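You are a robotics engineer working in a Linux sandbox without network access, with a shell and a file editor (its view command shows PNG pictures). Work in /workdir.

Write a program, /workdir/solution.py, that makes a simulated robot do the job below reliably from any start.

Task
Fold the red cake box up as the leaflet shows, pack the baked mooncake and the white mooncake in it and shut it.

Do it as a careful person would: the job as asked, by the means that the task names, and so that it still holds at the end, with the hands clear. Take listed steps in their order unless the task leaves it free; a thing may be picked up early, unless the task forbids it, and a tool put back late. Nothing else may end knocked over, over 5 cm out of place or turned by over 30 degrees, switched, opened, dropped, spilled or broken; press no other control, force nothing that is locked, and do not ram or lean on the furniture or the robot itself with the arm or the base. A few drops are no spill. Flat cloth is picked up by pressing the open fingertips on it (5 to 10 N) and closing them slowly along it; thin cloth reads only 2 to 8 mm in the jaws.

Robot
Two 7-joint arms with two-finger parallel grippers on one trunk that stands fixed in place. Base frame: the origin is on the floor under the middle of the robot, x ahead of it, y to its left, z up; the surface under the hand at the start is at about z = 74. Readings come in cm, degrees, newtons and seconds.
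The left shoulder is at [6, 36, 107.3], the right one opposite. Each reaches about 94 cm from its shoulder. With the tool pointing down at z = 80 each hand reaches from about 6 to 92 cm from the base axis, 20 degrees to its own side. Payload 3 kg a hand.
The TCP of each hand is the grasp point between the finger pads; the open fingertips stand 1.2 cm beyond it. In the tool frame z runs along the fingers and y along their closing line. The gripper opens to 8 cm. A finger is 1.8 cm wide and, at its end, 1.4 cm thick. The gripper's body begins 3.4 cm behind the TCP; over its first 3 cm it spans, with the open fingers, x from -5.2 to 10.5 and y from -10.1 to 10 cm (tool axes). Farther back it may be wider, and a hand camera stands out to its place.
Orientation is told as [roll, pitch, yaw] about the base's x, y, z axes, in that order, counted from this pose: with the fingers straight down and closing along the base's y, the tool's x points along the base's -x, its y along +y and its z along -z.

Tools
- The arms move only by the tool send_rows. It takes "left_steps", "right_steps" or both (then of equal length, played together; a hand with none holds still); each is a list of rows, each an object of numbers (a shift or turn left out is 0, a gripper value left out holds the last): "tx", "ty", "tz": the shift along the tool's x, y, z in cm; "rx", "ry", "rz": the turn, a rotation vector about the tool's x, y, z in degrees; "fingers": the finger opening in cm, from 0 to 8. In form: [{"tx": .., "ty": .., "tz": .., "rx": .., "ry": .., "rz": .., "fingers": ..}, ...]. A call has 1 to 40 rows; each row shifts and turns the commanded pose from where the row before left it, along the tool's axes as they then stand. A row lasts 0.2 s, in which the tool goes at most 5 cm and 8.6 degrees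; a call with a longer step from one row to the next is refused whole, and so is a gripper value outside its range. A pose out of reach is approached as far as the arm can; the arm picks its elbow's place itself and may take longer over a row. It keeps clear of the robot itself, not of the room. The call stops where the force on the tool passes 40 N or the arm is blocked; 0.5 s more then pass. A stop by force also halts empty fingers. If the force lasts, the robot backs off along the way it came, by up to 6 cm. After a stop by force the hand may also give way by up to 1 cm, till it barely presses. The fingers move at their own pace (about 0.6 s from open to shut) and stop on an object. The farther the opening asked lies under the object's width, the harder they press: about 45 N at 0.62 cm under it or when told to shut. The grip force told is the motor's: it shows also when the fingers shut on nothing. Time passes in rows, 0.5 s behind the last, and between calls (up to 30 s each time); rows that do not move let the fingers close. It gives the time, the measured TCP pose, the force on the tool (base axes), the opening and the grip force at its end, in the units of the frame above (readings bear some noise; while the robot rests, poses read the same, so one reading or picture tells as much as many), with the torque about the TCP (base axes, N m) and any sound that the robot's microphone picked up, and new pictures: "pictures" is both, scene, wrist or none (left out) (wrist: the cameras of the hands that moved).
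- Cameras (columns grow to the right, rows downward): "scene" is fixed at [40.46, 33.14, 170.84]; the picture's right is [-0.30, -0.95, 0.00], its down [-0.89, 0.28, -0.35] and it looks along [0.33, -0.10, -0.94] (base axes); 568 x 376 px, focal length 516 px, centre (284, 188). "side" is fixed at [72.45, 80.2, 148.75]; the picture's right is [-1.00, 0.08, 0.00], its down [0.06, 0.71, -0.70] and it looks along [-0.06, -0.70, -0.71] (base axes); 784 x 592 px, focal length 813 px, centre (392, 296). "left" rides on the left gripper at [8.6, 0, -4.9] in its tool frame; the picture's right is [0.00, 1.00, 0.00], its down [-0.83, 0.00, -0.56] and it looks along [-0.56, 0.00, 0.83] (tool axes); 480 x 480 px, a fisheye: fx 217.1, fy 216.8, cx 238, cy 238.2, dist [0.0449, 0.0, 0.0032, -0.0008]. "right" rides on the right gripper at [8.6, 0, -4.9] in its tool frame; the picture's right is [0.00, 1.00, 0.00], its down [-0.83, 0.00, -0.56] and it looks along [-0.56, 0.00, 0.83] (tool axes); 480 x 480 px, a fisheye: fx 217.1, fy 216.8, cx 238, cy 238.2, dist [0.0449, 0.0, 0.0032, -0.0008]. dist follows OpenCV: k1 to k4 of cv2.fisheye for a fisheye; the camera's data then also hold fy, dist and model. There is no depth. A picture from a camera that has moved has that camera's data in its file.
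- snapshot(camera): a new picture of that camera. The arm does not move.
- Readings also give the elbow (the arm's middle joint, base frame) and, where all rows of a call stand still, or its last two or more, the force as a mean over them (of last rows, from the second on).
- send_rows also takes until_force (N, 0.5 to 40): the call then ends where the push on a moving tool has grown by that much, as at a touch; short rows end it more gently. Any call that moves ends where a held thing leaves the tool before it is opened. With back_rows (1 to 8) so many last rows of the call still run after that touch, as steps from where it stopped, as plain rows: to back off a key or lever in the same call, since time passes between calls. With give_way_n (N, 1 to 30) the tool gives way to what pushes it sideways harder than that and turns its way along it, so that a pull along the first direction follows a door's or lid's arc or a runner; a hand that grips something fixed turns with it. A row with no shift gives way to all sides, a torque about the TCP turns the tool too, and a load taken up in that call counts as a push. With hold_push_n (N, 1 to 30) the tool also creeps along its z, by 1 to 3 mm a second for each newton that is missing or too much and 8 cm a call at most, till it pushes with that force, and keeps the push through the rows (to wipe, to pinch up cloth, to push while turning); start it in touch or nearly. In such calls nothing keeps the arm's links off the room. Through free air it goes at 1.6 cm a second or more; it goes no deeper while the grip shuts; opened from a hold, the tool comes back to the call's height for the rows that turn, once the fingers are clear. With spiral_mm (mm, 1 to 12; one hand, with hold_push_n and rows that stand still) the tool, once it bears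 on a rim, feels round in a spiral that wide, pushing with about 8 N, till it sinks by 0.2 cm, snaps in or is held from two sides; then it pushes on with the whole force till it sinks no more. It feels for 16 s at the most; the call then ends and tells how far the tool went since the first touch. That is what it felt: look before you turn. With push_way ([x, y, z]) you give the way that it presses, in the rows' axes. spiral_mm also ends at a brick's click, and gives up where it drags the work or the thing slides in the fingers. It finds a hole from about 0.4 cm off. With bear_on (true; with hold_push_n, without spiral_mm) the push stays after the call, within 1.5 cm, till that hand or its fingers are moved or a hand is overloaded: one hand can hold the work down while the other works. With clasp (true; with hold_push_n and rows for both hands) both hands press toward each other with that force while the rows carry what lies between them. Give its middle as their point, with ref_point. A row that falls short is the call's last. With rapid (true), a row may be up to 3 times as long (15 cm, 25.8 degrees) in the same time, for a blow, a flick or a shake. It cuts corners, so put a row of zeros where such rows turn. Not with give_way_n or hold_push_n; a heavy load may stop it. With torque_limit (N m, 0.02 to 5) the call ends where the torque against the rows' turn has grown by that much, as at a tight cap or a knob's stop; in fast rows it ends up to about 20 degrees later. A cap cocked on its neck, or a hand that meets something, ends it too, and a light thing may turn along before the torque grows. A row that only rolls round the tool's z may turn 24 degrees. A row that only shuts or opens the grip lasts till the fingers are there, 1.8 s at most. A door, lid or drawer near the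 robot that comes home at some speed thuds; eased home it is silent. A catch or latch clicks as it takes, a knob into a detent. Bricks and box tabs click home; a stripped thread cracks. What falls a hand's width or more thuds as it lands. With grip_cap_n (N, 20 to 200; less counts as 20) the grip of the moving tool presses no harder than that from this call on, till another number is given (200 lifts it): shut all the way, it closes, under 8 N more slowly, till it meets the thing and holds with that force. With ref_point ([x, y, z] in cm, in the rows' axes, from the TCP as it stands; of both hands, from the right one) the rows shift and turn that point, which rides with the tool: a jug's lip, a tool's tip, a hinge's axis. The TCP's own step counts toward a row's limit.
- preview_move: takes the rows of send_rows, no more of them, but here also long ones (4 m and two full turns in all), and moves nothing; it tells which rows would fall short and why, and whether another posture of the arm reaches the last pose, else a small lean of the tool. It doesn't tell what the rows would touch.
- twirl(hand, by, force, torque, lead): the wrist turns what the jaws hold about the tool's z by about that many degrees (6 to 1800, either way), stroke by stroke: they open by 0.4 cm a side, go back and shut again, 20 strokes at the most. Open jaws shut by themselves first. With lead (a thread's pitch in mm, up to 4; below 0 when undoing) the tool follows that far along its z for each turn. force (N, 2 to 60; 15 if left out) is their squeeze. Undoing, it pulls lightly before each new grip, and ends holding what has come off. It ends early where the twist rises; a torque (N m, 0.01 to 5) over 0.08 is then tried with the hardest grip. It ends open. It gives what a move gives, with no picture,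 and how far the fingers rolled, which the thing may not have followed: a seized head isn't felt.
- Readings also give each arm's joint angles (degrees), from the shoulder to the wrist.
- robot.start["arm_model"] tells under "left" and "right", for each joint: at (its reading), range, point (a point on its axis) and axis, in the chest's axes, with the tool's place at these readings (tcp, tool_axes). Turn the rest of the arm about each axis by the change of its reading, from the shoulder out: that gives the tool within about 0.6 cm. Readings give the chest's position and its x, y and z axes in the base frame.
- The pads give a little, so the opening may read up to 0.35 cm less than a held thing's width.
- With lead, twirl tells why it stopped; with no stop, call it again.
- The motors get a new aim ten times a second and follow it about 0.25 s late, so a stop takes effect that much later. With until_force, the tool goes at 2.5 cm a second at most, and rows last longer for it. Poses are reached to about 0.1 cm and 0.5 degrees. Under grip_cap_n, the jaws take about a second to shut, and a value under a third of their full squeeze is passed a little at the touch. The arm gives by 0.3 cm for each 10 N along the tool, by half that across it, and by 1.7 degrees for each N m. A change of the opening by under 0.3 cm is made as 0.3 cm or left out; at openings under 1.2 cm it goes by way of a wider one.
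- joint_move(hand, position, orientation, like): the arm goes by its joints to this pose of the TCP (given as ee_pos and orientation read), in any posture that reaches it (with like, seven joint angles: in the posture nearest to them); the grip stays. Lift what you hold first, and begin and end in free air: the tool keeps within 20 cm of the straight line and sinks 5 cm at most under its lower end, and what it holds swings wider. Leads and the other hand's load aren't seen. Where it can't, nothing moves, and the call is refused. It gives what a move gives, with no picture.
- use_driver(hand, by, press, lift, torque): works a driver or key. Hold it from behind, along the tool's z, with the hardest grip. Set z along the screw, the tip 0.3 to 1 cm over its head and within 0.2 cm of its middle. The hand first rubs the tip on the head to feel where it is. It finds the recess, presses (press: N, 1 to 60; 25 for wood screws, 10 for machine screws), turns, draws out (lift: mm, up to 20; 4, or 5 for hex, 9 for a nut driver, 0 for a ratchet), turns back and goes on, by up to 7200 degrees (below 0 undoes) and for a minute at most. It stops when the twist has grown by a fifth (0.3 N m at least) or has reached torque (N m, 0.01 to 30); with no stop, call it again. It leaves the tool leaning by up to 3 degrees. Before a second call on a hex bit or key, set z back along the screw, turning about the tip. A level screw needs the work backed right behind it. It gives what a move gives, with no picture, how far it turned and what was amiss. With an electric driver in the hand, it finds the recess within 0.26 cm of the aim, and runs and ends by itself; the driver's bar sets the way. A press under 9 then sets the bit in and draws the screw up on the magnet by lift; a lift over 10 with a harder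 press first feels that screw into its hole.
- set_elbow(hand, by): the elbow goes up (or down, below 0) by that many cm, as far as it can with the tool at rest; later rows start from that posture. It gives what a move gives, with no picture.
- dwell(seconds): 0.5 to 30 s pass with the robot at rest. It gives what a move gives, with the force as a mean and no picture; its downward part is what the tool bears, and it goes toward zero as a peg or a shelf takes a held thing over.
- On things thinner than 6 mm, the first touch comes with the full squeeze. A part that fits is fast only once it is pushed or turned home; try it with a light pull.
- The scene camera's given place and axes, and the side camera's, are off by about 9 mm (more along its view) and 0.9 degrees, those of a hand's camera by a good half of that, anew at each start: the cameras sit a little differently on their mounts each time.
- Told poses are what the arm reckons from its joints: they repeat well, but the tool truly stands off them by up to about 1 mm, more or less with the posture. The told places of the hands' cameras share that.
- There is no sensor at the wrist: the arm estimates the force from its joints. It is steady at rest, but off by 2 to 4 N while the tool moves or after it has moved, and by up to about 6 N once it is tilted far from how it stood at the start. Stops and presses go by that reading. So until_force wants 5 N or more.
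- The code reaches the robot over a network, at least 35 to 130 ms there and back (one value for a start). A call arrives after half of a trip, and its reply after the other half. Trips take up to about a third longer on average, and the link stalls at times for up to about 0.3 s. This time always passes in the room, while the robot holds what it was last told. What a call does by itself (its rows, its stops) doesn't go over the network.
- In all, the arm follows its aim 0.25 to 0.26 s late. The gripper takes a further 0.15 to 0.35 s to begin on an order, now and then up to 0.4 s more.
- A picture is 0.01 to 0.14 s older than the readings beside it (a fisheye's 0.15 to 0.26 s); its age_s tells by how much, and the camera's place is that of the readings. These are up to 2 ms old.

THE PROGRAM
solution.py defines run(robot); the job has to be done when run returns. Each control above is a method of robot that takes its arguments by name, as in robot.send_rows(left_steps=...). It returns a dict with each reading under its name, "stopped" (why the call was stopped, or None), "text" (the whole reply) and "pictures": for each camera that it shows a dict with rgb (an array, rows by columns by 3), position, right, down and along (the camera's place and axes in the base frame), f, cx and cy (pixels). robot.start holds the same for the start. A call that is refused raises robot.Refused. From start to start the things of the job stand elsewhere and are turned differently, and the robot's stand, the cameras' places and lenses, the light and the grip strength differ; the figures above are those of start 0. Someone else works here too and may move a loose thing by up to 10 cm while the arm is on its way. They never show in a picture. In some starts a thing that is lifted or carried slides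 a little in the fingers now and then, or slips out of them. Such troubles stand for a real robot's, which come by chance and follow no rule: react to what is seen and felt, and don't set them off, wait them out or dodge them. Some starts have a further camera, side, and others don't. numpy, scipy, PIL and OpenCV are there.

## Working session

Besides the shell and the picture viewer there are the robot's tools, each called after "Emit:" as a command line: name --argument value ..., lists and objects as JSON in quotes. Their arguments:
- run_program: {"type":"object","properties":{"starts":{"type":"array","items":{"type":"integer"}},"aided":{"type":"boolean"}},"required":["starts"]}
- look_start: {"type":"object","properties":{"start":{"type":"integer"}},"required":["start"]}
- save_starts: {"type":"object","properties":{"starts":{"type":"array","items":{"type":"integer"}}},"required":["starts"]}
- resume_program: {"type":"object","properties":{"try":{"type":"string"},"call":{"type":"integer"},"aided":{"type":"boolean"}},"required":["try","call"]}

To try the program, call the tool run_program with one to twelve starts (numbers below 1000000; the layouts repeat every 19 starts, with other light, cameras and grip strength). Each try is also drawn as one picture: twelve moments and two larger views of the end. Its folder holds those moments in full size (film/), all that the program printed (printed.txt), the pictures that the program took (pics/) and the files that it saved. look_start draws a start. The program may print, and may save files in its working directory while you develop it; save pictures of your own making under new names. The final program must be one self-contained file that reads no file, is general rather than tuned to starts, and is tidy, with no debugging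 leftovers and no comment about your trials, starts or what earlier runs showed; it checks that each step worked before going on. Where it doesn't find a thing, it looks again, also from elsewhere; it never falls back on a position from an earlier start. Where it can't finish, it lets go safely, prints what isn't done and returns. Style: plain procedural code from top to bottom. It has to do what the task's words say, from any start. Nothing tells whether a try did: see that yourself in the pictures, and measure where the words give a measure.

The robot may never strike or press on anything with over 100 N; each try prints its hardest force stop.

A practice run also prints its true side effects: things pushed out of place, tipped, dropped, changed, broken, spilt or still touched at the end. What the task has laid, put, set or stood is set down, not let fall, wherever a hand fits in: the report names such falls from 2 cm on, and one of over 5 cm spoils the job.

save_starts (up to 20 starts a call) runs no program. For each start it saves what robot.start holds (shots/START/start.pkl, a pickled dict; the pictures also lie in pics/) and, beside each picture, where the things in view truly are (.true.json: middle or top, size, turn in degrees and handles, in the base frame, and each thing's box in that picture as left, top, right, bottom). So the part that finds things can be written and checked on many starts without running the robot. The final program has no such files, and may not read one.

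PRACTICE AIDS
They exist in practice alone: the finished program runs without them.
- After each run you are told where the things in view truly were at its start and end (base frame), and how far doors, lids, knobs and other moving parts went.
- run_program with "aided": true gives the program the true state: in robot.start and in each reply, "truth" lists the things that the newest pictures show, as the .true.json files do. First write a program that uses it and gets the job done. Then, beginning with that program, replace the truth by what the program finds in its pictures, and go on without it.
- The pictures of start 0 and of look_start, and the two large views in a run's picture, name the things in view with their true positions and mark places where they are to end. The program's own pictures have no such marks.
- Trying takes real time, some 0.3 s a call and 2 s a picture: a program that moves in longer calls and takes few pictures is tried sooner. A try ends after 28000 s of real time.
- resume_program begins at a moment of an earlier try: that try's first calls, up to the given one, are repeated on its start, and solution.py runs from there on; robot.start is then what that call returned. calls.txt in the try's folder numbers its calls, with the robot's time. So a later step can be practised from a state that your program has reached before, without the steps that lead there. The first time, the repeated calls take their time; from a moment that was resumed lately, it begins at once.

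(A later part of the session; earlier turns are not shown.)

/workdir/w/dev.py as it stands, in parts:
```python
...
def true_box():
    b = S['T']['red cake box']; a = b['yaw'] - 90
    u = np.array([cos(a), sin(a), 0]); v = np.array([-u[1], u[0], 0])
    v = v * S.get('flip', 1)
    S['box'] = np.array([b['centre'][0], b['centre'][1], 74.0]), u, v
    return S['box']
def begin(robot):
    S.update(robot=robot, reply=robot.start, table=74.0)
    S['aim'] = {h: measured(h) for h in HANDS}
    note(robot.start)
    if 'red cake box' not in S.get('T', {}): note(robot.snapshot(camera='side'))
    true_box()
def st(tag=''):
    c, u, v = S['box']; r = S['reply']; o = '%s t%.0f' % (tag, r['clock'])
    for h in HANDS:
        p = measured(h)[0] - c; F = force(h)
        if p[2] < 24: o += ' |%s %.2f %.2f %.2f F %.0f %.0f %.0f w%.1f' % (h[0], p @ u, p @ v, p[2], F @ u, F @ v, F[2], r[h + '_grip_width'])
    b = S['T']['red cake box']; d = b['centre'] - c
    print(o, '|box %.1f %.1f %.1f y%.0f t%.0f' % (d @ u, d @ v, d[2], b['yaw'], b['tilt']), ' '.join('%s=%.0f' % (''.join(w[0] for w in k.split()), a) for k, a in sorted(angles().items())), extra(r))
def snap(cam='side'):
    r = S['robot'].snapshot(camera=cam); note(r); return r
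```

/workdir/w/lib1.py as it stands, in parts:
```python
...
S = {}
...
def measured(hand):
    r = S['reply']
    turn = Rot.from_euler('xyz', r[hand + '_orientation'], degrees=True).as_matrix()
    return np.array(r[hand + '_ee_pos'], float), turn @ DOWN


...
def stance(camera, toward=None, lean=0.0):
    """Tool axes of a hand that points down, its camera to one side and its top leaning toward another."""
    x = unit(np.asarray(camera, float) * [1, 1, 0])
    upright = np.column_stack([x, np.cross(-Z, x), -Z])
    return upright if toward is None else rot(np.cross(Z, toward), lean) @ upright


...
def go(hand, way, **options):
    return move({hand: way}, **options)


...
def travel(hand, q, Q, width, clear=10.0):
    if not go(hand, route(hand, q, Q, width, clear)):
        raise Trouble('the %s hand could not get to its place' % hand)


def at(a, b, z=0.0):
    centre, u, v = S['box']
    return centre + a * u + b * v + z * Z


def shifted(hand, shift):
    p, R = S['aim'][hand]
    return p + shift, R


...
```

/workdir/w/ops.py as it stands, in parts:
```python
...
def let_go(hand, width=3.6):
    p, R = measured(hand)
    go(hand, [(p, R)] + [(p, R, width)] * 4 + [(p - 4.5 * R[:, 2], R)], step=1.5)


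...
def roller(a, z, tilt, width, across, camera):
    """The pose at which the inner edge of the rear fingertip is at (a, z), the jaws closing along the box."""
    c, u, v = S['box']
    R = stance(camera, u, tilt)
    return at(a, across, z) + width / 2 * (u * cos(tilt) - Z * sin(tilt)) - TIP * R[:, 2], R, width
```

Emit:
resume_program --try "016_start13" --call 69 --aided true

```text
start 13: the program ran to its end; ended at 177 s after 31 calls; force stops 0; side effects: none; picture: runs/017_start13/film.png
truly, at the start (base frame, cm): red cake box middle [49.4, -31.2, 74.1], turned 94.0 degrees; baked mooncake middle [90.2, -31.5, 76.1], turned 7.0 degrees; red cake box inside top [49.2, -31.2, 74.3], turned 94.0 degrees; white mooncake middle [81.4, -29.5, 76.1], turned 7.0 degrees; red cake box back wall middle [40.3, -31.8, 74.1], turned to -0.0 degrees (shut 90.0, open 0.0); red cake box lid middle [31.8, -32.4, 74.1], turned to -0.0 degrees (shut 90.0, open 0.0); red cake box left lid wing middle [32.2, -42.4, 74.1], turned to 0.0 degrees (shut 90.0, open 0.0); red cake box left back ear middle [41.2, -42.8, 74.1], turned to 0.0 degrees (shut 90.0, open 0.0); red cake box lid flap middle [23.7, -33.0, 74.1], turned to 0.0 degrees (shut 90.0, open 0.0); red cake box right lid wing middle [30.8, -22.5, 74.1], turned to 0.0 degrees (shut 90.0, open 0.0); red cake box left side middle [50.2, -42.2, 74.1], turned to 0.0 degrees (shut 90.0, open 0.0); red cake box right back ear middle [39.6, -20.8, 74.1], turned to 0.0 degrees (shut 90.0, open 0.0); red cake box right side middle [48.6, -20.1, 74.1], turned to 0.0 degrees (shut 90.0, open 0.0); red cake box front wall middle [58.4, -30.5, 74.1], turned to -0.0 degrees (shut 90.0, open 0.0);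 red cake box left front ear middle [59.4, -41.5, 74.1], turned to -0.0 degrees (shut 90.0, open 0.0); red cake box wall top middle [61.2, -30.3, 74.1], turned to -0.0 degrees (shut 90.0, open 0.0)
truly, at the end (base frame, cm): red cake box middle [49.7, -19.2, 74.2], turned -180.0 degrees; baked mooncake middle [90.2, -31.5, 76.1], turned 7.0 degrees; red cake box inside top [49.7, -19.4, 74.3], turned -180.0 degrees; white mooncake middle [81.4, -29.5, 76.1], turned 7.0 degrees; red cake box inner wall middle [49.7, -11.6, 80.0], turned to 34.7 degrees (shut 90.0, open 0.0); red cake box wall top middle [49.6, -9.7, 78.3], turned to 55.0 degrees (shut 90.0, open 0.0); red cake box left back ear middle [56.1, -26.1, 76.9], turned to 76.5 degrees (shut 90.0, open 0.0); red cake box front wall middle [49.7, -11.0, 76.0], turned to 51.6 degrees (shut 90.0, open 0.0); red cake box right front ear middle [43.9, -12.7, 76.6], turned to 86.1 degrees (shut 90.0, open 0.0); red cake box left lid wing middle [59.7, -37.1, 74.8], turned to 20.2 degrees (shut 90.0, open 0.0); red cake box left front ear middle [55.8, -12.4, 77.0], turned to 80.5 degrees (shut 90.0, open 0.0); red cake box lid middle [49.8, -36.8, 74.2], turned to -0.1 degrees (shut 90.0, open 0.0); red cake box back wall middle [49.7, -28.3, 74.2], turned to 0.1 degrees (shut 90.0, open 0.0); red cake box left side middle [58.7, -19.2, 76.5], turned to 81.2 degrees (shut 90.0, open 0.0); red cake box right side middle [41.0, -19.3, 76.6], turned to 88.4 degrees (shut 90.0, open 0.0); red cake box lid flap middle [49.8, -44.9, 74.2], turned to 0.0 degrees (shut 90.0, open 0.0)
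truly, parts that move: red cake box back wall turns from 90 (shut) to 0 (open) degrees: -0 at the start, -0.1 to 0.6 on the way, 0.1 at the end; red cake box lid turns from 90 (shut) to 0 (open) degrees: -0 at the start, -0.1 to 0.1 on the way, -0.1 at the end; red cake box left lid wing turns from 90 (shut) to 0 (open) degrees: 0 at the start, 0 to 20.2 on the way, 20.2 at the end; red cake box left back ear turns from 90 (shut) to 0 (open) degrees: 0 at the start, -9.3 to 151 on the way, 76.5 at the end; red cake box lid flap turns from 90 (shut) to 0 (open) degrees: 0 at the start, 0 to 0 on the way, 0 at the end; red cake box right lid wing turns from 90 (shut) to 0 (open) degrees: 0 at the start, 0 to 0.3 on the way, 0.3 at the end; red cake box left side turns from 90 (shut) to 0 (open) degrees: 0 at the start, 0 to 90 on the way, 81.2 at the end; red cake box right back ear turns from 90 (shut) to 0 (open) degrees: 0 at the start, -12.8 to 156.9 on the way, 79.8 at the end
97 3.32 F -2 -0 10 w0.3 |box -0.1 -0.1 0.2 y-179 t0 fw=19 iw=11 lbe=77 lfe=78 llw=20 ls=88 rbe=80 rfe=86 rs=77 wt=12 
(13.3, 4.7, 40, 3) t156 |l 15.36 3.02 4.71 F 3 0 -0 w3.0 |r -4.23 -8.98 3.31 F -2 -0 11 w0.3 |box -0.2 -0.1 0.2 y-179 t0 fw=37 iw=10 lbe=77 lfe=83 llw=20 ls=87 rbe=80 rfe=86 rs=77 wt=11 
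(10.1, 6.3, 40, 3) t157 |l 12.10 2.99 6.27 F 2 -1 -1 w3.0 |r -4.23 -8.96 3.31 F -2 -0 10 w0.3 |box -0.2 0.0 0.2 y-179 t0 fw=67 iw=5 lbe=77 lfe=87 llw=20 ls=88 rbe=80 rfe=86 rs=77 wt=7 
(7.3, 6.3, 40, 3) t159 |l 9.24 3.01 6.37 F 2 -1 1 w3.0 |r -4.23 -8.96 3.31 F -2 -0 10 w0.3 |box -0.2 0.0 0.1 y-179 t0 fw=90 iw=5 lbe=77 lfe=90 llw=20 ls=88 rbe=80 rfe=90 rs=77 wt=6 
(4.5, 6.0, 40, 3) t160 |l 6.74 2.95 6.06 F 9 2 2 w2.9 |r -4.48 -9.03 3.31 F -6 -2 10 w0.3 |box -0.7 0.0 0.2 y-177 t0 fw=92 iw=9 lbe=77 lfe=112 llw=20 ls=87 rbe=80 rfe=98 rs=79 wt=40 
(3.6, 5.2, 38, 4.05) t162 |l 6.33 2.92 5.49 F 13 4 13 w4.0 |r -4.49 -9.02 3.30 F -6 -1 10 w0.3 |box -0.8 0.0 0.1 y-177 t0 fw=92 iw=17 lbe=77 lfe=115 llw=20 ls=87 rbe=80 rfe=99 rs=82 wt=55 
(3.4, 4.5, 32, 4.0) t163 |l 5.89 2.81 5.26 F 7 1 15 w4.1 |r -4.49 -9.01 3.30 F -6 -1 10 w0.3 |box -0.8 0.0 0.1 y-177 t0 fw=91 iw=39 lbe=77 lfe=109 llw=20 ls=88 rbe=80 rfe=98 rs=83 wt=54 
free t166 |l 5.66 2.91 4.80 F 1 -2 5 w4.1 |r -14.04 -9.22 13.51 F 1 0 -1 w3.6 |box -0.8 0.0 0.1 y-177 t0 fw=91 iw=38 lbe=77 lfe=92 llw=20 ls=88 rbe=80 rfe=96 rs=86 wt=67 
(3.5, 3.7, 24, 3.6) t168 |l 5.51 2.97 4.35 F -1 -0 4 w3.6 |r -14.02 -9.25 13.47 F 1 0 -1 w3.6 |box -0.8 0.0 0.1 y-177 t0 fw=90 iw=36 lbe=77 lfe=91 llw=20 ls=89 rbe=80 rfe=92 rs=89 wt=88 
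(4.0, 2.8, 15, 2.9) t169 |l 5.50 3.00 3.89 F -1 1 3 w2.9 |r -14.02 -9.25 13.47 F 1 -0 -0 w3.6 |box -0.3 0.1 0.1 y-177 t0 fw=88 iw=41 lbe=77 lfe=90 llw=20 ls=90 rbe=80 rfe=90 rs=90 wt=97 
(4.8, 2.2, 7, 2.0) t170 |l 5.79 2.98 3.52 F -1 -0 5 w1.9 |r -14.02 -9.25 13.48 F 1 0 -1 w3.6 |box -0.3 0.3 0.1 y-180 t0 fw=89 iw=61 lbe=77 lfe=90 llw=20 ls=90 rbe=80 rfe=90 rs=90 wt=98 
(5.5, 2.0, 0, 1.3) t172 |l 5.88 2.96 3.70 F -4 1 6 w1.9 |r -14.02 -9.25 13.48 F 1 0 -1 w3.6 |box 0.0 0.3 0.2 y180 t0 bw=1 fw=89 iw=62 lbe=77 lfe=90 llw=20 ls=90 rbe=80 rfe=90 rs=90 wt=97 
pinch t173 |l 6.00 2.95 3.62 F -4 1 6 w1.9 |r -14.02 -9.25 13.48 F 1 0 -1 w3.6 |box 0.0 0.3 0.2 y180 t0 bw=1 fw=89 iw=63 lbe=77 lfe=90 llw=20 ls=90 rbe=80 rfe=90 rs=90 wt=96 
let go t176 |l 6.19 3.00 8.12 F -1 1 -1 w3.5 |r -14.03 -9.27 13.46 F 1 -0 -1 w3.6 |box -0.2 0.3 0.2 y-180 t0 fw=59 iw=37 lbe=76 lfe=83 llw=20 ls=82 rbe=80 rfe=87 rs=88 wt=61
```

```bash
cd /workdir; head -12 runs/017_start13/printed.txt; ls runs/017_start13/pics; cat > w/mont.py <<'E'
import sys, glob, cv2, numpy as np
run = glob.glob('/workdir/runs/%s*' % sys.argv[1])[0]
box = [int(x) for x in sys.argv[2].split(',')] if len(sys.argv) > 2 and ',' in sys.argv[2] else None
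pat = sys.argv[3] if len(sys.argv) > 3 else 'side'
fs = sorted(glob.glob(run + '/pics/*%s.png' % pat))
ims = []
for f in fs[-6:]:
    im = cv2.imread(f)
    if box: im = im[box[1]:box[3], box[0]:box[2]]
    s = 520 / im.shape[1]; im = cv2.resize(im, None, fx=s, fy=s, interpolation=cv2.INTER_CUBIC)
    cv2.putText(im, f.split('/')[-1], (5, 20), 0, 0.6, (0, 255, 255), 2); ims.append(im)
while len(ims) % 3 and len(ims) > 3: ims.append(ims[0] * 0)
out = np.vstack([np.hstack(ims[i:i + 3]) for i in range(0, len(ims), 3)])
cv2.imwrite('/workdir/w/v.png', out)
E
python w/mont.py 017 330,200,680,520
```

```text
[ 49.9 -24.9  74. ] [1.   0.09 0.  ]
grip t139 |l 1.54 26.31 17.61 F -0 0 -1 w3.6 |r -4.12 -8.73 3.32 F 0 1 1 w0.3 |box 0.1 -0.1 0.2 y95 t0 lbe=77 lfe=78 llw=20 ls=88 rbe=80 rfe=86 rs=77 
slid t143 |l 20.47 0.89 17.62 F 0 0 -1 w3.6 |r -4.18 -8.85 3.34 F -1 1 4 w0.3 |box 0.0 0.0 0.2 y-180 t0 lbe=77 lfe=78 llw=20 ls=88 rbe=80 rfe=86 rs=77 
pressed t144 |l 20.48 0.90 17.60 F 0 0 -1 w3.6 |r -4.14 -8.87 3.33 F 1 3 12 w0.3 |box 0.0 0.0 0.2 y-180 t0 lbe=77 lfe=78 llw=20 ls=88 rbe=80 rfe=86 rs=77 
under t151 |l 18.97 3.07 -2.75 F 1 1 -2 w3.0 |r -4.15 -8.94 3.34 F -0 0 11 w0.3 |box -0.0 -0.1 0.2 y-180 t0 lbe=77 lfe=78 llw=20 ls=88 rbe=80 rfe=86 rs=77 
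(16.5, 0, 40, 3) t152 |l 18.57 3.02 -0.07 F 5 2 -1 w2.9 |r -4.19 -8.96 3.32 F -2 -0 10 w0.3 |box -0.1 -0.1 0.2 y-180 t0 fw=9 iw=5 lbe=77 lfe=78 llw=20 ls=88 rbe=80 rfe=86 rs=77 wt=6 
(15.2, 2.6, 40, 3) t154 |l 17.24 3.02 2.59 F 2 1 -2 w3.0 |r -4.22 -8.97 3.32 F -2 -0 10 w0.3 |box -0.1 -0.1 0.2 y-179 t0 fw=19 iw=11 lbe=77 lfe=78 llw=20 ls=88 rbe=80 rfe=86 rs=77 wt=12 
(13.3, 4.7, 40, 3) t156 |l 15.36 3.02 4.71 F 3 0 -0 w3.0 |r -4.23 -8.98 3.31 F -2 -0 11 w0.3 |box -0.2 -0.1 0.2 y-179 t0 fw=37 iw=10 lbe=77 lfe=83 llw=20 ls=87 rbe=80 rfe=86 rs=77 wt=11 
(10.1, 6.3, 40, 3) t157 |l 12.10 2.99 6.27 F 2 -1 -1 w3.0 |r -4.23 -8.96 3.31 F -2 -0 10 w0.3 |box -0.2 0.0 0.2 y-179 t0 fw=67 iw=5 lbe=77 lfe=87 llw=20 ls=88 rbe=80 rfe=86 rs=77 wt=7 
(7.3, 6.3, 40, 3) t159 |l 9.24 3.01 6.37 F 2 -1 1 w3.0 |r -4.23 -8.96 3.31 F -2 -0 10 w0.3 |box -0.2 0.0 0.1 y-179 t0 fw=90 iw=5 lbe=77 lfe=90 llw=20 ls=88 rbe=80 rfe=90 rs=77 wt=6 
(4.5, 6.0, 40, 3) t160 |l 6.74 2.95 6.06 F 9 2 2 w2.9 |r -4.48 -9.03 3.31 F -6 -2 10 w0.3 |box -0.7 0.0 0.2 y-177 t0 fw=92 iw=9 lbe=77 lfe=112 llw=20 ls=87 rbe=80 rfe=98 rs=79 wt=40 
(3.6, 5.2, 38, 4.05) t162 |l 6.33 2.92 5.49 F 13 4 13 w4.0 |r -4.49 -9.02 3.30 F -6 -1 10 w0.3 |box -0.8 0.0 0.1 y-177 t0 fw=92 iw=17 lbe=77 lfe=115 llw=20 ls=87 rbe=80 rfe=99 rs=82 wt=55 
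091_side.json
091_side.png
101_side.json
101_side.png
112_side.json
112_side.png
115_side.json
115_side.png
123_side.json
123_side.png
128_side.json
128_side.png
```

View /workdir/w/v.png

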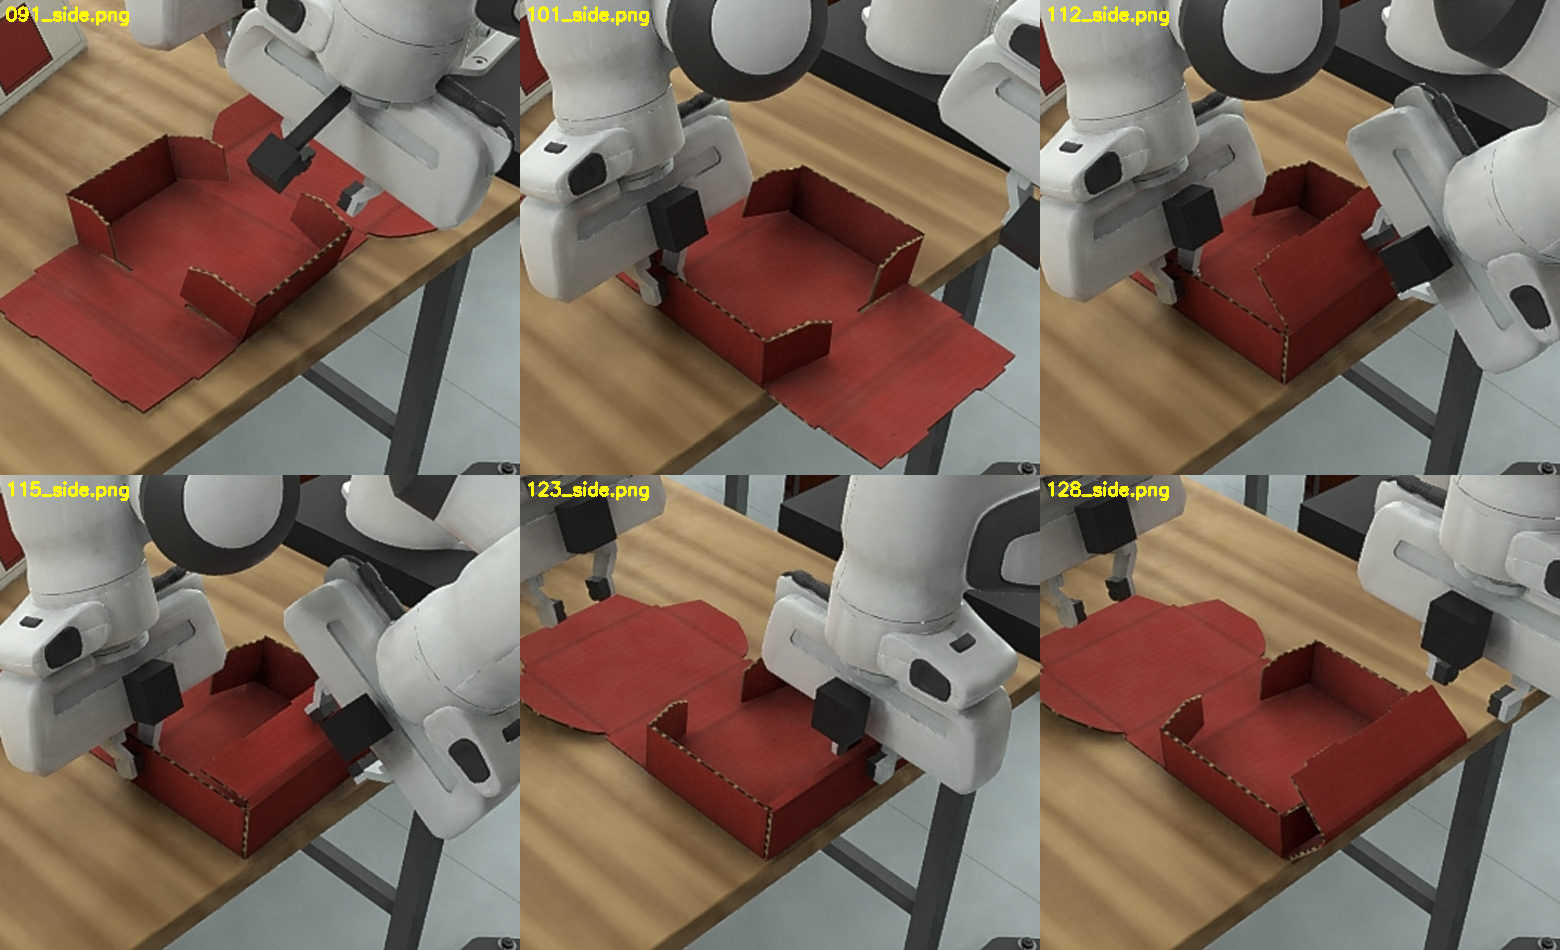

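```bash
cd /workdir; sed -n '70,101p' runs/017_start13/calls.txt | tr '\n' ';'
sed -i "s/w%.1f' % (h\[0\], p @ u, p @ v, p\[2\], F @ u, F @ v, F\[2\], r\[h + '_grip_width'\])/w%.1f g%.0f' % (h[0], p @ u, p @ v, p[2], F @ u, F @ v, F[2], r[h + '_grip_width'], r[h + '_gripper_force'])/" w/dev.py
cat > w/f4.py <<'E'

def run(robot):
    begin(robot); c, u, v = true_box(); st('start')
    S['aim']['right'] = measured('right')
    P = lambda *a: roller(*a, 3.0, v)
    for k in [(3.2, 3.0, 15, 3.7), (3.4, 2.0, 7, 3.45), (3.9, 1.3, 0, 2.9), (4.3, 1.1, 0, 2.5), (4.7, 1.1, 0, 2.1), (5.1, 1.1, 0, 1.7), (5.5, 1.1, 0, 1.3)]:
        go('left', [P(*k)] * 3, step=0.3, turn=3, grip_cap_n=200); st(str(k))
    go('left', [P(5.7, 1.1, 0, 1.1)[:2] + (0,)] * 6); st('pinch')
    snap()
    for k in [(5.7, 1.2, 6, 1.1), (5.7, 1.3, 12, 1.1), (5.7, 1.1, 0, 1.1)]:
        go('left', [P(*k)[:2]] * 3, step=0.3, turn=2); st(str(k))
    let_go('left'); st('let go')
    go('left', [shifted('left', 6 * Z + 6 * u)])
    snap()
E
cat w/lib1.py w/ops.py w/dev.py w/f4.py > solution.py
```

```text
70 131.8 s send_rows;71 134.9 s send_rows;72 136.1 s send_rows;73 138.2 s send_rows;74 139.0 s send_rows;75 142.6 s send_rows;76 143.5 s send_rows;77 143.6 s snapshot;78 149.8 s send_rows;79 151.1 s send_rows;80 152.5 s send_rows;81 154.0 s send_rows;82 155.6 s send_rows;83 157.3 s send_rows;84 158.7 s send_rows;85 160.2 s send_rows;86 160.3 s snapshot;87 161.7 s send_rows;88 162.6 s send_rows;89 162.7 s snapshot;90 165.2 s send_rows;91 166.4 s send_rows;92 167.6 s send_rows;93 168.7 s send_rows;94 169.9 s send_rows;95 171.6 s send_rows;96 171.6 s snapshot;97 173.4 s send_rows;98 175.9 s send_rows;99 176.9 s send_rows;100 176.9 s snapshot;
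```

Emit:
resume_program --try "017_start13" --call 92 --aided true

```text
start 13: the program ran to its end; ended at 190 s after 15 calls; force stops 0; side effects: none; picture: runs/018_start13/film.png
truly, at the start (base frame, cm): red cake box middle [49.4, -31.2, 74.1], turned 94.0 degrees; baked mooncake middle [90.2, -31.5, 76.1], turned 7.0 degrees; red cake box inside top [49.2, -31.2, 74.3], turned 94.0 degrees; white mooncake middle [81.4, -29.5, 76.1], turned 7.0 degrees; red cake box back wall middle [40.3, -31.8, 74.1], turned to -0.0 degrees (shut 90.0, open 0.0); red cake box lid middle [31.8, -32.4, 74.1], turned to -0.0 degrees (shut 90.0, open 0.0); red cake box left lid wing middle [32.2, -42.4, 74.1], turned to 0.0 degrees (shut 90.0, open 0.0); red cake box left back ear middle [41.2, -42.8, 74.1], turned to 0.0 degrees (shut 90.0, open 0.0); red cake box lid flap middle [23.7, -33.0, 74.1], turned to 0.0 degrees (shut 90.0, open 0.0); red cake box right lid wing middle [30.8, -22.5, 74.1], turned to 0.0 degrees (shut 90.0, open 0.0); red cake box left side middle [50.2, -42.2, 74.1], turned to 0.0 degrees (shut 90.0, open 0.0); red cake box right back ear middle [39.6, -20.8, 74.1], turned to 0.0 degrees (shut 90.0, open 0.0); red cake box right side middle [48.6, -20.1, 74.1], turned to 0.0 degrees (shut 90.0, open 0.0); red cake box front wall middle [58.4, -30.5, 74.1], turned to -0.0 degrees (shut 90.0, open 0.0); red cake box left front ear middle [59.4, -41.5, 74.1], turned to -0.0 degrees (shut 90.0, open 0.0); red cake box wall top middle [61.2, -30.3, 74.1], turned to -0.0 degrees (shut 90.0, open 0.0)
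truly, at the end (base frame, cm): red cake box middle [49.8, -19.9, 74.2], turned -177.0 degrees; baked mooncake middle [90.2, -31.5, 76.1], turned 7.0 degrees; red cake box inside top [49.8, -20.0, 74.3], turned -177.0 degrees; white mooncake middle [81.4, -29.5, 76.1], turned 7.0 degrees; red cake box wall top middle [49.5, -13.5, 79.0], turned to 74.5 degrees (shut 90.0, open 0.0); red cake box front wall middle [49.5, -13.2, 76.6], turned to 89.6 degrees (shut 90.0, open 0.0); red cake box right front ear middle [43.7, -13.8, 76.6], turned to 89.6 degrees (shut 90.0, open 0.0); red cake box inner wall middle [49.5, -13.9, 76.8], turned to 104.4 degrees (shut 90.0, open 0.0); red cake box left back ear middle [56.3, -26.5, 76.6], turned to 76.5 degrees (shut 90.0, open 0.0); red cake box left lid wing middle [60.6, -37.3, 74.8], turned to 20.2 degrees (shut 90.0, open 0.0); red cake box left front ear middle [55.3, -13.2, 76.6], turned to 89.6 degrees (shut 90.0, open 0.0); red cake box lid middle [50.7, -37.5, 74.1], turned to 0.0 degrees (shut 90.0, open 0.0); red cake box back wall middle [50.3, -28.9, 74.2], turned to -0.1 degrees (shut 90.0, open 0.0); red cake box right side middle [41.1, -20.3, 76.6], turned to 88.5 degrees (shut 90.0, open 0.0); red cake box left side middle [58.5, -19.4, 76.6], turned to 88.5 degrees (shut 90.0, open 0.0); red cake box right back ear middle [44.1, -27.0, 76.6], turned to 79.8 degrees (shut 90.0, open 0.0)
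truly, parts that move: red cake box back wall turns from 90 (shut) to 0 (open) degrees: -0 at the start, -0.9 to 0.3 on the way, -0.1 at the end; red cake box lid turns from 90 (shut) to 0 (open) degrees: -0 at the start, -0 to 0.1 on the way, 0 at the end; red cake box left lid wing turns from 90 (shut) to 0 (open) degrees: 0 at the start, 0 to 20.2 on the way, 20.2 at the end; red cake box left back ear turns from 90 (shut) to 0 (open) degrees: 0 at the start, 0 to 76.9 on the way, 76.5 at the end; red cake box lid flap turns from 90 (shut) to 0 (open) degrees: 0 at the start, 0 to 0 on the way, 0 at the end; red cake box right lid wing turns from 90 (shut) to 0 (open) degrees: 0 at the start, 0 to 0.3 on the way, 0.3 at the end; red cake box left side turns from 90 (shut) to 0 (open) degrees: 0 at the start, 0 to 90 on the way, 88.5 at the end; red cake box right back ear turns from 90 (shut) to 0 (open) degrees: 0 at the start, 0 to 80.3 on the way, 79.8 at the end
90 llw=20 ls=90 rbe=80 rfe=90 rs=90 wt=96 
(3.4, 2.0, 7, 3.45) t171 |l 5.34 3.01 2.89 F -2 0 3 w3.4 g1 |r -13.67 -8.54 13.48 F 1 0 -0 w3.6 g0 |box 0.0 0.1 0.1 y-177 t0 fw=88 iw=46 lbe=77 lfe=90 llw=20 ls=90 rbe=80 rfe=90 rs=90 wt=97 
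(3.9, 1.3, 0, 2.9) t173 |l 5.48 3.00 2.32 F -0 1 3 w2.8 g2 |r -13.67 -8.55 13.49 F 1 1 -0 w3.6 g0 |box 0.0 0.1 0.1 y-177 t0 fw=89 iw=59 lbe=77 lfe=90 llw=20 ls=90 rbe=80 rfe=90 rs=90 wt=97 
(4.3, 1.1, 0, 2.5) t174 |l 5.58 2.97 2.30 F -2 1 4 w2.5 g4 |r -13.67 -8.55 13.49 F 1 1 -1 w3.6 g0 |box -0.1 0.0 0.1 y-177 t0 fw=89 iw=65 lbe=77 lfe=90 llw=20 ls=90 rbe=80 rfe=90 rs=90 wt=95 
(4.7, 1.1, 0, 2.1) t175 |l 5.73 3.00 2.27 F -3 1 4 w2.3 g11 |r -13.67 -8.54 13.49 F 1 1 -0 w3.6 g0 |box -0.1 0.0 0.1 y-177 t0 fw=89 iw=74 lbe=77 lfe=90 llw=20 ls=89 rbe=80 rfe=90 rs=90 wt=89 
  ! left stopped in row 3 (left hand): the held thing left the tool; the commanded pose is now the measured one [ 0.02  0.13 -0.08] [-0.7 -0.   0. ] stopped in row 3 (left hand): the held thing left the tool; the commanded pose is now the measured one
(5.1, 1.1, 0, 1.7) t177 |l 6.07 2.98 2.22 F 1 1 0 w1.7 g0 |r -13.68 -8.55 13.48 F 1 1 -1 w3.6 g0 |box -0.2 0.0 0.2 y-177 t0 fw=90 iw=108 lbe=77 lfe=90 llw=20 ls=88 rbe=80 rfe=90 rs=89 wt=70 stopped in row 3 (left hand): the held thing left the tool; the commanded pose is now the measured one
(5.5, 1.1, 0, 1.3) t178 |l 6.20 3.04 2.34 F -0 0 0 w1.3 g0 |r -13.67 -8.55 13.48 F 1 0 -1 w3.6 g0 |box -0.2 0.0 0.2 y-177 t0 fw=90 iw=108 lbe=77 lfe=90 llw=20 ls=88 rbe=80 rfe=90 rs=89 wt=70 
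pinch t180 |l 6.20 3.04 2.34 F -1 0 0 w0.9 g41 |r -13.67 -8.55 13.48 F 1 0 -1 w3.6 g0 |box -0.2 0.0 0.2 y-177 t0 fw=90 iw=107 lbe=76 lfe=90 llw=20 ls=88 rbe=80 rfe=90 rs=88 wt=73 
(5.7, 1.2, 6, 1.1) t182 |l 6.38 3.09 2.35 F -1 1 -1 w0.9 g41 |r -13.67 -8.55 13.48 F 1 0 -1 w3.6 g0 |box -0.2 0.1 0.8 y-177 t6 bw=-1 fw=90 iw=107 lbe=76 lfe=90 llw=20 ls=88 rbe=80 rfe=90 rs=88 wt=73 
(5.7, 1.3, 12, 1.1) t184 |l 6.50 3.11 2.34 F 0 1 -0 w0.9 g41 |r -13.67 -8.55 13.48 F 1 0 -1 w3.6 g0 |box -0.2 0.1 1.5 y-177 t11 bw=-1 fw=90 iw=107 lbe=76 lfe=90 llw=20 ls=88 rbe=80 rfe=90 rs=88 wt=73 
(5.7, 1.1, 0, 1.1) t186 |l 6.27 3.06 2.32 F -0 1 -0 w0.9 g41 |r -13.67 -8.55 13.48 F 0 0 -1 w3.6 g0 |box -0.1 0.1 0.2 y-177 t0 fw=90 iw=107 lbe=76 lfe=90 llw=20 ls=88 rbe=80 rfe=90 rs=88 wt=73 
let go t188 |l 6.27 3.18 6.85 F -0 1 -0 w3.6 g0 |r -13.66 -8.55 13.49 F 0 0 -0 w3.6 g0 |box -0.1 0.2 0.2 y-177 t0 fw=90 iw=104 lbe=76 lfe=90 llw=20 ls=88 rbe=80 rfe=90 rs=88 wt=74
```

```bash
cd /workdir; tail -6 runs/018_start13/calls.txt; python - <<'E'
import json,glob
f=sorted(glob.glob('/workdir/shots/13/pics/*side*.true.json'))[0]
t=json.load(open(f))
for x in (t['things'] if isinstance(t,dict) else t): print({k:v for k,v in x.items() if k not in('box',)})
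E
cat > w/f5.py <<'E'

def run(robot):
    begin(robot); c, u, v = true_box(); st('start')
    def pr():
        for n in ('inner wall', 'wall top', 'front wall'):
            t = S['T']['red cake box ' + n]; print('   ', n, t['centre'], t['size'], t['now'])
    pr()
    R = stance(v)
    travel('left', at(5.0, 0, 9), R, 0)
    for z in (6.6, 6.3, 6.1, 5.9, 5.7, 5.5):
        go('left', [(at(5.3, 0, z), R)] * 3, step=0.4); st('z %.1f' % z)
    pr()
    go('left', [shifted('left', 2 * Z)]); st('up'); pr()
    R = stance(u, -u, 20)
    travel('left', at(1.0, 0, 9), R, 8)
    snap('left')
    snap()
E
cat w/lib1.py w/ops.py w/dev.py w/f5.py > solution.py
```

```text
102 181.9 s send_rows
103 183.5 s send_rows
104 185.6 s send_rows
105 188.3 s send_rows
106 189.4 s send_rows
107 189.5 s snapshot
{'name': 'red cake box', 'centre': [49.4, -31.2, 74.1], 'size': [17.3, 13.3, 0.3], 'yaw': 94.0, 'tilt': 0, 'foot_top_z': [74.0, 74.3]}
{'name': 'baked mooncake', 'centre': [90.2, -31.5, 76.1], 'size': [5.4, 5.4, 2.6], 'yaw': 7.0, 'tilt': 0, 'foot_top_z': [74.8, 77.4]}
{'name': 'red cake box inside', 'top': [49.2, -31.2, 74.3], 'size': [14.6, 9.6], 'yaw': 94.0}
{'name': 'white mooncake', 'centre': [81.4, -29.5, 76.1], 'size': [5.4, 5.4, 2.6], 'yaw': 7.0, 'tilt': 0, 'foot_top_z': [74.8, 77.4]}
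{'name': 'red cake box back wall', 'centre': [40.3, -31.8, 74.1], 'moves': 'turns', 'axis': [-0.07, 1.0, 0.0], 'pivot': [42.7, -31.7, 74.1], 'now': -0.0, 'shut_open': [90.0, 0.0]}
{'name': 'red cake box lid', 'centre': [31.8, -32.4, 74.1], 'moves': 'turns', 'axis': [-0.07, 1.0, 0.0], 'pivot': [37.9, -32.0, 74.1], 'now': -0.0, 'shut_open': [90.0, 0.0]}
{'name': 'red cake box left lid wing', 'centre': [32.2, -42.4, 74.1], 'handles': [[31.2, -43.9, 74.1]], 'moves': 'turns', 'axis': [-1.0, -0.07, 0.0], 'pivot': [32.4, -40.6, 74.1], 'now': 0.0, 'shut_open': [90.0, 0.0]}
{'name': 'red cake box left back ear', 'centre': [41.2, -42.8, 74.1], 'handles': [[39.1, -42.0, 74.1]], 'moves': 'turns', 'axis': [-0.07, 1.0, 0.0], 'pivot': [43.9, -42.7, 74.1], 'now': 0.0, 'shut_open': [90.0, 0.0]}
{'name': 'red cake box lid flap', 'centre': [23.7, -33.0, 74.1], 'handles': [[22.5, -33.1, 74.1]], 'moves': 'turns', 'axis': [-0.07, 1.0, 0.0], 'pivot': [25.7, -32.9, 74.1], 'now': 0.0, 'shut_open': [90.0, 0.0]}
{'name': 'red cake box right lid wing', 'centre': [30.8, -22.5, 74.1], 'handles': [[29.6, -21.2, 74.1]], 'moves': 'turns', 'axis': [1.0, 0.07, 0.0], 'pivot': [31.2, -24.3, 74.1], 'now': 0.0, 'shut_open': [90.0, 0.0]}
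{'name': 'red cake box left side', 'centre': [50.2, -42.2, 74.1], 'moves': 'turns', 'axis': [-1.0, -0.07, 0.0], 'pivot': [50.0, -39.8, 74.1], 'now': 0.0, 'shut_open': [90.0, 0.0]}
{'name': 'red cake box right back ear', 'centre': [39.6, -20.8, 74.1], 'handles': [[37.6, -21.4, 74.1]], 'moves': 'turns', 'axis': [-0.07, 1.0, 0.0], 'pivot': [42.3, -20.5, 74.1], 'now': 0.0, 'shut_open': [90.0, 0.0]}
{'name': 'red cake box right side', 'centre': [48.6, -20.1, 74.1], 'moves': 'turns', 'axis': [1.0, 0.07, 0.0], 'pivot': [48.7, -22.5, 74.1], 'now': 0.0, 'shut_open': [90.0, 0.0]}
{'name': 'red cake box front wall', 'centre': [58.4, -30.5, 74.1], 'moves': 'turns', 'axis': [0.07, -1.0, 0.0], 'pivot': [56.0, -30.7, 74.1], 'now': -0.0, 'shut_open': [90.0, 0.0]}
{'name': 'red cake box left front ear', 'centre': [59.4, -41.5, 74.1], 'handles': [[61.6, -40.4, 74.1]], 'moves': 'turns', 'axis': [0.07, -1.0, 0.0], 'pivot': [56.5, -41.8, 74.1], 'now': -0.0, 'shut_open': [90.0, 0.0]}
{'name': 'red cake box wall top', 'centre': [61.2, -30.3, 74.1], 'moves': 'turns', 'axis': [0.07, -1.0, 0.0], 'pivot': [60.8, -30.3, 74.1], 'now': -0.0, 'shut_open': [90.0, 0.0]}
```

Emit:
resume_program --try "018_start13" --call 107 --aided true

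```text
start 13: the program crashed; ended at 190 s after 0 calls; force stops 0; side effects: none; picture: runs/019_start13/film.png
truly, at the start (base frame, cm): red cake box middle [49.4, -31.2, 74.1], turned 94.0 degrees; baked mooncake middle [90.2, -31.5, 76.1], turned 7.0 degrees; red cake box inside top [49.2, -31.2, 74.3], turned 94.0 degrees; white mooncake middle [81.4, -29.5, 76.1], turned 7.0 degrees; red cake box back wall middle [40.3, -31.8, 74.1], turned to -0.0 degrees (shut 90.0, open 0.0); red cake box lid middle [31.8, -32.4, 74.1], turned to -0.0 degrees (shut 90.0, open 0.0); red cake box left lid wing middle [32.2, -42.4, 74.1], turned to 0.0 degrees (shut 90.0, open 0.0); red cake box left back ear middle [41.2, -42.8, 74.1], turned to 0.0 degrees (shut 90.0, open 0.0); red cake box lid flap middle [23.7, -33.0, 74.1], turned to 0.0 degrees (shut 90.0, open 0.0); red cake box right lid wing middle [30.8, -22.5, 74.1], turned to 0.0 degrees (shut 90.0, open 0.0); red cake box left side middle [50.2, -42.2, 74.1], turned to 0.0 degrees (shut 90.0, open 0.0); red cake box right back ear middle [39.6, -20.8, 74.1], turned to 0.0 degrees (shut 90.0, open 0.0); red cake box right side middle [48.6, -20.1, 74.1], turned to 0.0 degrees (shut 90.0, open 0.0); red cake box front wall middle [58.4, -30.5, 74.1], turned to -0.0 degrees (shut 90.0, open 0.0); red cake box left front ear middle [59.4, -41.5, 74.1], turned to -0.0 degrees (shut 90.0, open 0.0); red cake box wall top middle [61.2, -30.3, 74.1], turned to -0.0 degrees (shut 90.0, open 0.0)
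truly, at the end (base frame, cm): red cake box middle [49.8, -19.9, 74.2], turned -177.0 degrees; baked mooncake middle [90.2, -31.5, 76.1], turned 7.0 degrees; red cake box inside top [49.8, -20.0, 74.3], turned -177.0 degrees; white mooncake middle [81.4, -29.5, 76.1], turned 7.0 degrees; red cake box wall top middle [49.5, -13.5, 79.0], turned to 74.5 degrees (shut 90.0, open 0.0); red cake box front wall middle [49.5, -13.2, 76.6], turned to 89.6 degrees (shut 90.0, open 0.0); red cake box right front ear middle [43.7, -13.8, 76.6], turned to 89.6 degrees (shut 90.0, open 0.0); red cake box inner wall middle [49.5, -13.9, 76.8], turned to 104.4 degrees (shut 90.0, open 0.0); red cake box left back ear middle [56.3, -26.5, 76.6], turned to 76.5 degrees (shut 90.0, open 0.0); red cake box left lid wing middle [60.6, -37.3, 74.8], turned to 20.2 degrees (shut 90.0, open 0.0); red cake box left front ear middle [55.3, -13.2, 76.6], turned to 89.6 degrees (shut 90.0, open 0.0); red cake box lid middle [50.7, -37.5, 74.1], turned to 0.0 degrees (shut 90.0, open 0.0); red cake box back wall middle [50.3, -28.9, 74.2], turned to -0.1 degrees (shut 90.0, open 0.0); red cake box right side middle [41.1, -20.3, 76.6], turned to 88.5 degrees (shut 90.0, open 0.0); red cake box left side middle [58.5, -19.4, 76.6], turned to 88.5 degrees (shut 90.0, open 0.0); red cake box right back ear middle [44.1, -27.0, 76.6], turned to 79.8 degrees (shut 90.0, open 0.0)
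truly, parts that move: red cake box back wall turns from 90 (shut) to 0 (open) degrees: -0 at the start, -0.9 to -0 on the way, -0.1 at the end; red cake box lid turns from 90 (shut) to 0 (open) degrees: -0 at the start, -0 to 0.1 on the way, 0 at the end; red cake box left lid wing turns from 90 (shut) to 0 (open) degrees: 0 at the start, 0 to 20.2 on the way, 20.2 at the end; red cake box left back ear turns from 90 (shut) to 0 (open) degrees: 0 at the start, 0 to 76.8 on the way, 76.5 at the end; red cake box lid flap turns from 90 (shut) to 0 (open) degrees: 0 at the start, 0 to 0 on the way, 0 at the end; red cake box right lid wing turns from 90 (shut) to 0 (open) degrees: 0 at the start, 0 to 0 on the way, 0 at the end; red cake box left side turns from 90 (shut) to 0 (open) degrees: 0 at the start, 0 to 90 on the way, 88.5 at the end; red cake box right back ear turns from 90 (shut) to 0 (open) degrees: 0 at the start, 0 to 80 on the way, 79.8 at the end
start t190 |l 12.35 2.98 12.78 F -0 -0 -0 w3.6 g0 |r -13.56 -8.76 13.48 F 1 -0 -1 w3.6 g0 |box 0.0 0.0 0.2 y-177 t0 fw=90 iw=104 lbe=76 lfe=90 llw=20 ls=88 rbe=80 rfe=90 rs=88 wt=74 taken
Traceback (most recent call last):
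  File "solution.py", line 274, in run
    pr()
    ~~^^
  File "solution.py", line 273, in pr
    t = S['T']['red cake box ' + n]; print('   ', n, t['centre'], t['size'], t['now'])
                                                                  ~^^^^^^^^
KeyError: 'size'
```

```bash
cd /workdir; sed -i "s/t\['centre'\], t\['size'\], t\['now'\]/t['centre'], t['pivot'], t.get('handles'), t['now']/" w/f5.py; cat w/lib1.py w/ops.py w/dev.py w/f5.py > solution.py
```

```text
(no output)
```

Emit:
resume_program --try "018_start13" --call 107 --aided true

```text
start 13: the program crashed; ended at 202 s after 9 calls; force stops 0; side effects: none; picture: runs/020_start13/film.png
truly, at the start (base frame, cm): red cake box middle [49.4, -31.2, 74.1], turned 94.0 degrees; baked mooncake middle [90.2, -31.5, 76.1], turned 7.0 degrees; red cake box inside top [49.2, -31.2, 74.3], turned 94.0 degrees; white mooncake middle [81.4, -29.5, 76.1], turned 7.0 degrees; red cake box back wall middle [40.3, -31.8, 74.1], turned to -0.0 degrees (shut 90.0, open 0.0); red cake box lid middle [31.8, -32.4, 74.1], turned to -0.0 degrees (shut 90.0, open 0.0); red cake box left lid wing middle [32.2, -42.4, 74.1], turned to 0.0 degrees (shut 90.0, open 0.0); red cake box left back ear middle [41.2, -42.8, 74.1], turned to 0.0 degrees (shut 90.0, open 0.0); red cake box lid flap middle [23.7, -33.0, 74.1], turned to 0.0 degrees (shut 90.0, open 0.0); red cake box right lid wing middle [30.8, -22.5, 74.1], turned to 0.0 degrees (shut 90.0, open 0.0); red cake box left side middle [50.2, -42.2, 74.1], turned to 0.0 degrees (shut 90.0, open 0.0); red cake box right back ear middle [39.6, -20.8, 74.1], turned to 0.0 degrees (shut 90.0, open 0.0); red cake box right side middle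 [48.6, -20.1, 74.1], turned to 0.0 degrees (shut 90.0, open 0.0); red cake box front wall middle [58.4, -30.5, 74.1], turned to -0.0 degrees (shut 90.0, open 0.0); red cake box left front ear middle [59.4, -41.5, 74.1], turned to -0.0 degrees (shut 90.0, open 0.0); red cake box wall top middle [61.2, -30.3, 74.1], turned to -0.0 degrees (shut 90.0, open 0.0)
truly, at the end (base frame, cm): red cake box middle [49.9, -19.9, 74.2], turned -177.0 degrees; baked mooncake middle [90.2, -31.5, 76.1], turned 7.0 degrees; red cake box inside top [49.9, -20.0, 74.3], turned -177.0 degrees; white mooncake middle [81.4, -29.5, 76.1], turned 7.0 degrees; red cake box wall top middle [49.5, -13.5, 79.0], turned to 81.1 degrees (shut 90.0, open 0.0); red cake box inner wall middle [49.6, -13.9, 76.7], turned to 97.9 degrees (shut 90.0, open 0.0); red cake box front wall middle [49.5, -13.2, 76.6], turned to 89.5 degrees (shut 90.0, open 0.0); red cake box left front ear middle [55.3, -13.2, 76.6], turned to 89.6 degrees (shut 90.0, open 0.0); red cake box right side middle [41.2, -20.3, 76.6], turned to 88.8 degrees (shut 90.0, open 0.0); red cake box left side middle [58.5, -19.4, 76.6], turned to 88.8 degrees (shut 90.0, open 0.0); red cake box left back ear middle [56.3, -26.5, 76.6], turned to 76.5 degrees (shut 90.0, open 0.0); red cake box right back ear middle [44.2, -26.9, 76.6], turned to 79.8 degrees (shut 90.0, open 0.0); red cake box left lid wing middle [60.6, -37.3, 74.8], turned to 20.2 degrees (shut 90.0, open 0.0); red cake box back wall middle [50.3, -28.9, 74.2], turned to -0.0 degrees (shut 90.0, open 0.0); red cake box lid middle [50.7, -37.5, 74.2], turned to 0.0 degrees (shut 90.0, open 0.0); red cake box lid flap middle [51.1, -45.5, 74.2], turned to 0.0 degrees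 (shut 90.0, open 0.0)
truly, parts that move: red cake box back wall turns from 90 (shut) to 0 (open) degrees: -0 at the start, -0.1 to -0 on the way, -0 at the end; red cake box lid turns from 90 (shut) to 0 (open) degrees: -0 at the start, -0 to -0 on the way, 0 at the end; red cake box left lid wing turns from 90 (shut) to 0 (open) degrees: 0 at the start, 0 to 20.2 on the way, 20.2 at the end; red cake box left back ear turns from 90 (shut) to 0 (open) degrees: 0 at the start, 0 to 76.5 on the way, 76.5 at the end; red cake box lid flap turns from 90 (shut) to 0 (open) degrees: 0 at the start, 0 to 0 on the way, 0 at the end; red cake box right lid wing turns from 90 (shut) to 0 (open) degrees: 0 at the start, 0 to 0 on the way, 0 at the end; red cake box left side turns from 90 (shut) to 0 (open) degrees: 0 at the start, 0 to 88.8 on the way, 88.8 at the end; red cake box right back ear turns from 90 (shut) to 0 (open) degrees: 0 at the start, 0 to 79.8 on the way, 79.8 at the end
.5, 79.0] [49.5, -13.2, 79.0] None 74.5
    front wall [49.5, -13.2, 76.6] [49.5, -13.2, 74.1] None 89.6
z 6.6 t193 |l 5.36 -0.04 6.62 F 0 -0 -1 w0.0 g30 |r -13.57 -8.74 13.48 F -0 0 -1 w3.6 g0 |box 0.0 0.0 0.2 y-177 t0 fw=90 iw=104 lbe=76 lfe=90 llw=20 ls=88 rbe=80 rs=88 wt=75 
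z 6.3 t194 |l 5.34 -0.04 6.45 F 1 2 2 w0.0 g30 |r -13.56 -8.74 13.48 F -0 -0 -1 w3.6 g0 |box 0.0 0.0 0.2 y-177 t0 fw=90 iw=98 lbe=76 lfe=90 llw=20 ls=89 rbe=80 rs=89 wt=80 heard: click, click
z 6.1 t195 |l 5.31 -0.05 6.41 F 2 2 4 w0.0 g30 |r -13.56 -8.73 13.49 F -0 -0 -1 w3.6 g0 |box -0.0 -0.1 0.1 y-177 t0 fw=90 iw=98 lbe=76 lfe=90 llw=20 ls=89 rbe=80 rs=89 wt=80 
z 5.9 t196 |l 5.26 -0.06 6.35 F 1 2 8 w0.0 g30 |r -13.56 -8.73 13.49 F -0 -0 -1 w3.6 g0 |box -0.0 -0.1 0.1 y-177 t0 fw=90 iw=98 lbe=76 lfe=90 llw=20 ls=89 rbe=80 rs=89 wt=80 
z 5.7 t198 |l 5.23 -0.05 6.32 F 1 2 10 w0.0 g30 |r -13.56 -8.72 13.49 F -0 -0 -1 w3.6 g0 |box -0.0 -0.1 0.1 y-177 t0 fw=90 iw=98 lbe=76 lfe=90 llw=20 ls=89 rbe=80 rs=89 wt=80 
z 5.5 t199 |l 5.21 -0.05 6.27 F 2 3 14 w0.0 g30 |r -13.56 -8.72 13.50 F -0 -0 -0 w3.6 g0 |box -0.0 -0.1 0.1 y-177 t0 fw=90 iw=98 lbe=76 lfe=91 llw=20 ls=89 rbe=80 rs=89 wt=81 
    inner wall [49.6, -14.0, 76.7] [49.6, -13.9, 79.1] [[49.6, -14.0, 75.1]] 98.1
    wall top [49.5, -13.6, 79.0] [49.5, -13.3, 78.9] None 80.9
    front wall [49.5, -13.2, 76.6] [49.5, -13.2, 74.1] None 90.5
up t200 |l 5.29 -0.05 7.50 F 1 1 -1 w0.0 g30 |r -13.56 -8.74 13.48 F -0 1 -1 w3.6 g0 |box -0.0 -0.1 0.2 y-177 t0 fw=90 iw=98 lbe=76 lfe=90 llw=20 ls=89 rbe=80 rs=89 wt=81 
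    inner wall [49.6, -13.9, 76.7] [49.6, -13.8, 79.1] [[49.6, -13.9, 75.1]] 97.9
    wall top [49.5, -13.5, 79.0] [49.5, -13.2, 78.9] None 81.1
    front wall [49.5, -13.2, 76.6] [49.5, -13.2, 74.1] None 89.5
  ! left None [0.01 1.72 1.03] [  2.62  -7.61 -36.11] left hand out of reach, approached as far as the arm can: row 9 (row 9: the arm would meet the other arm; short by 0.3 cm and 6.0 degrees)
Traceback (most recent call last):
  File "solution.py", line 282, in run
    travel('left', at(1.0, 0, 9), R, 8)
    ~~~~~~^^^^^^^^^^^^^^^^^^^^^^^^^^^^^
  File "solution.py", line 135, in travel
    raise Trouble('the %s hand could not get to its place' % hand)
<run_path>.Trouble: the left hand could not get to its place
```

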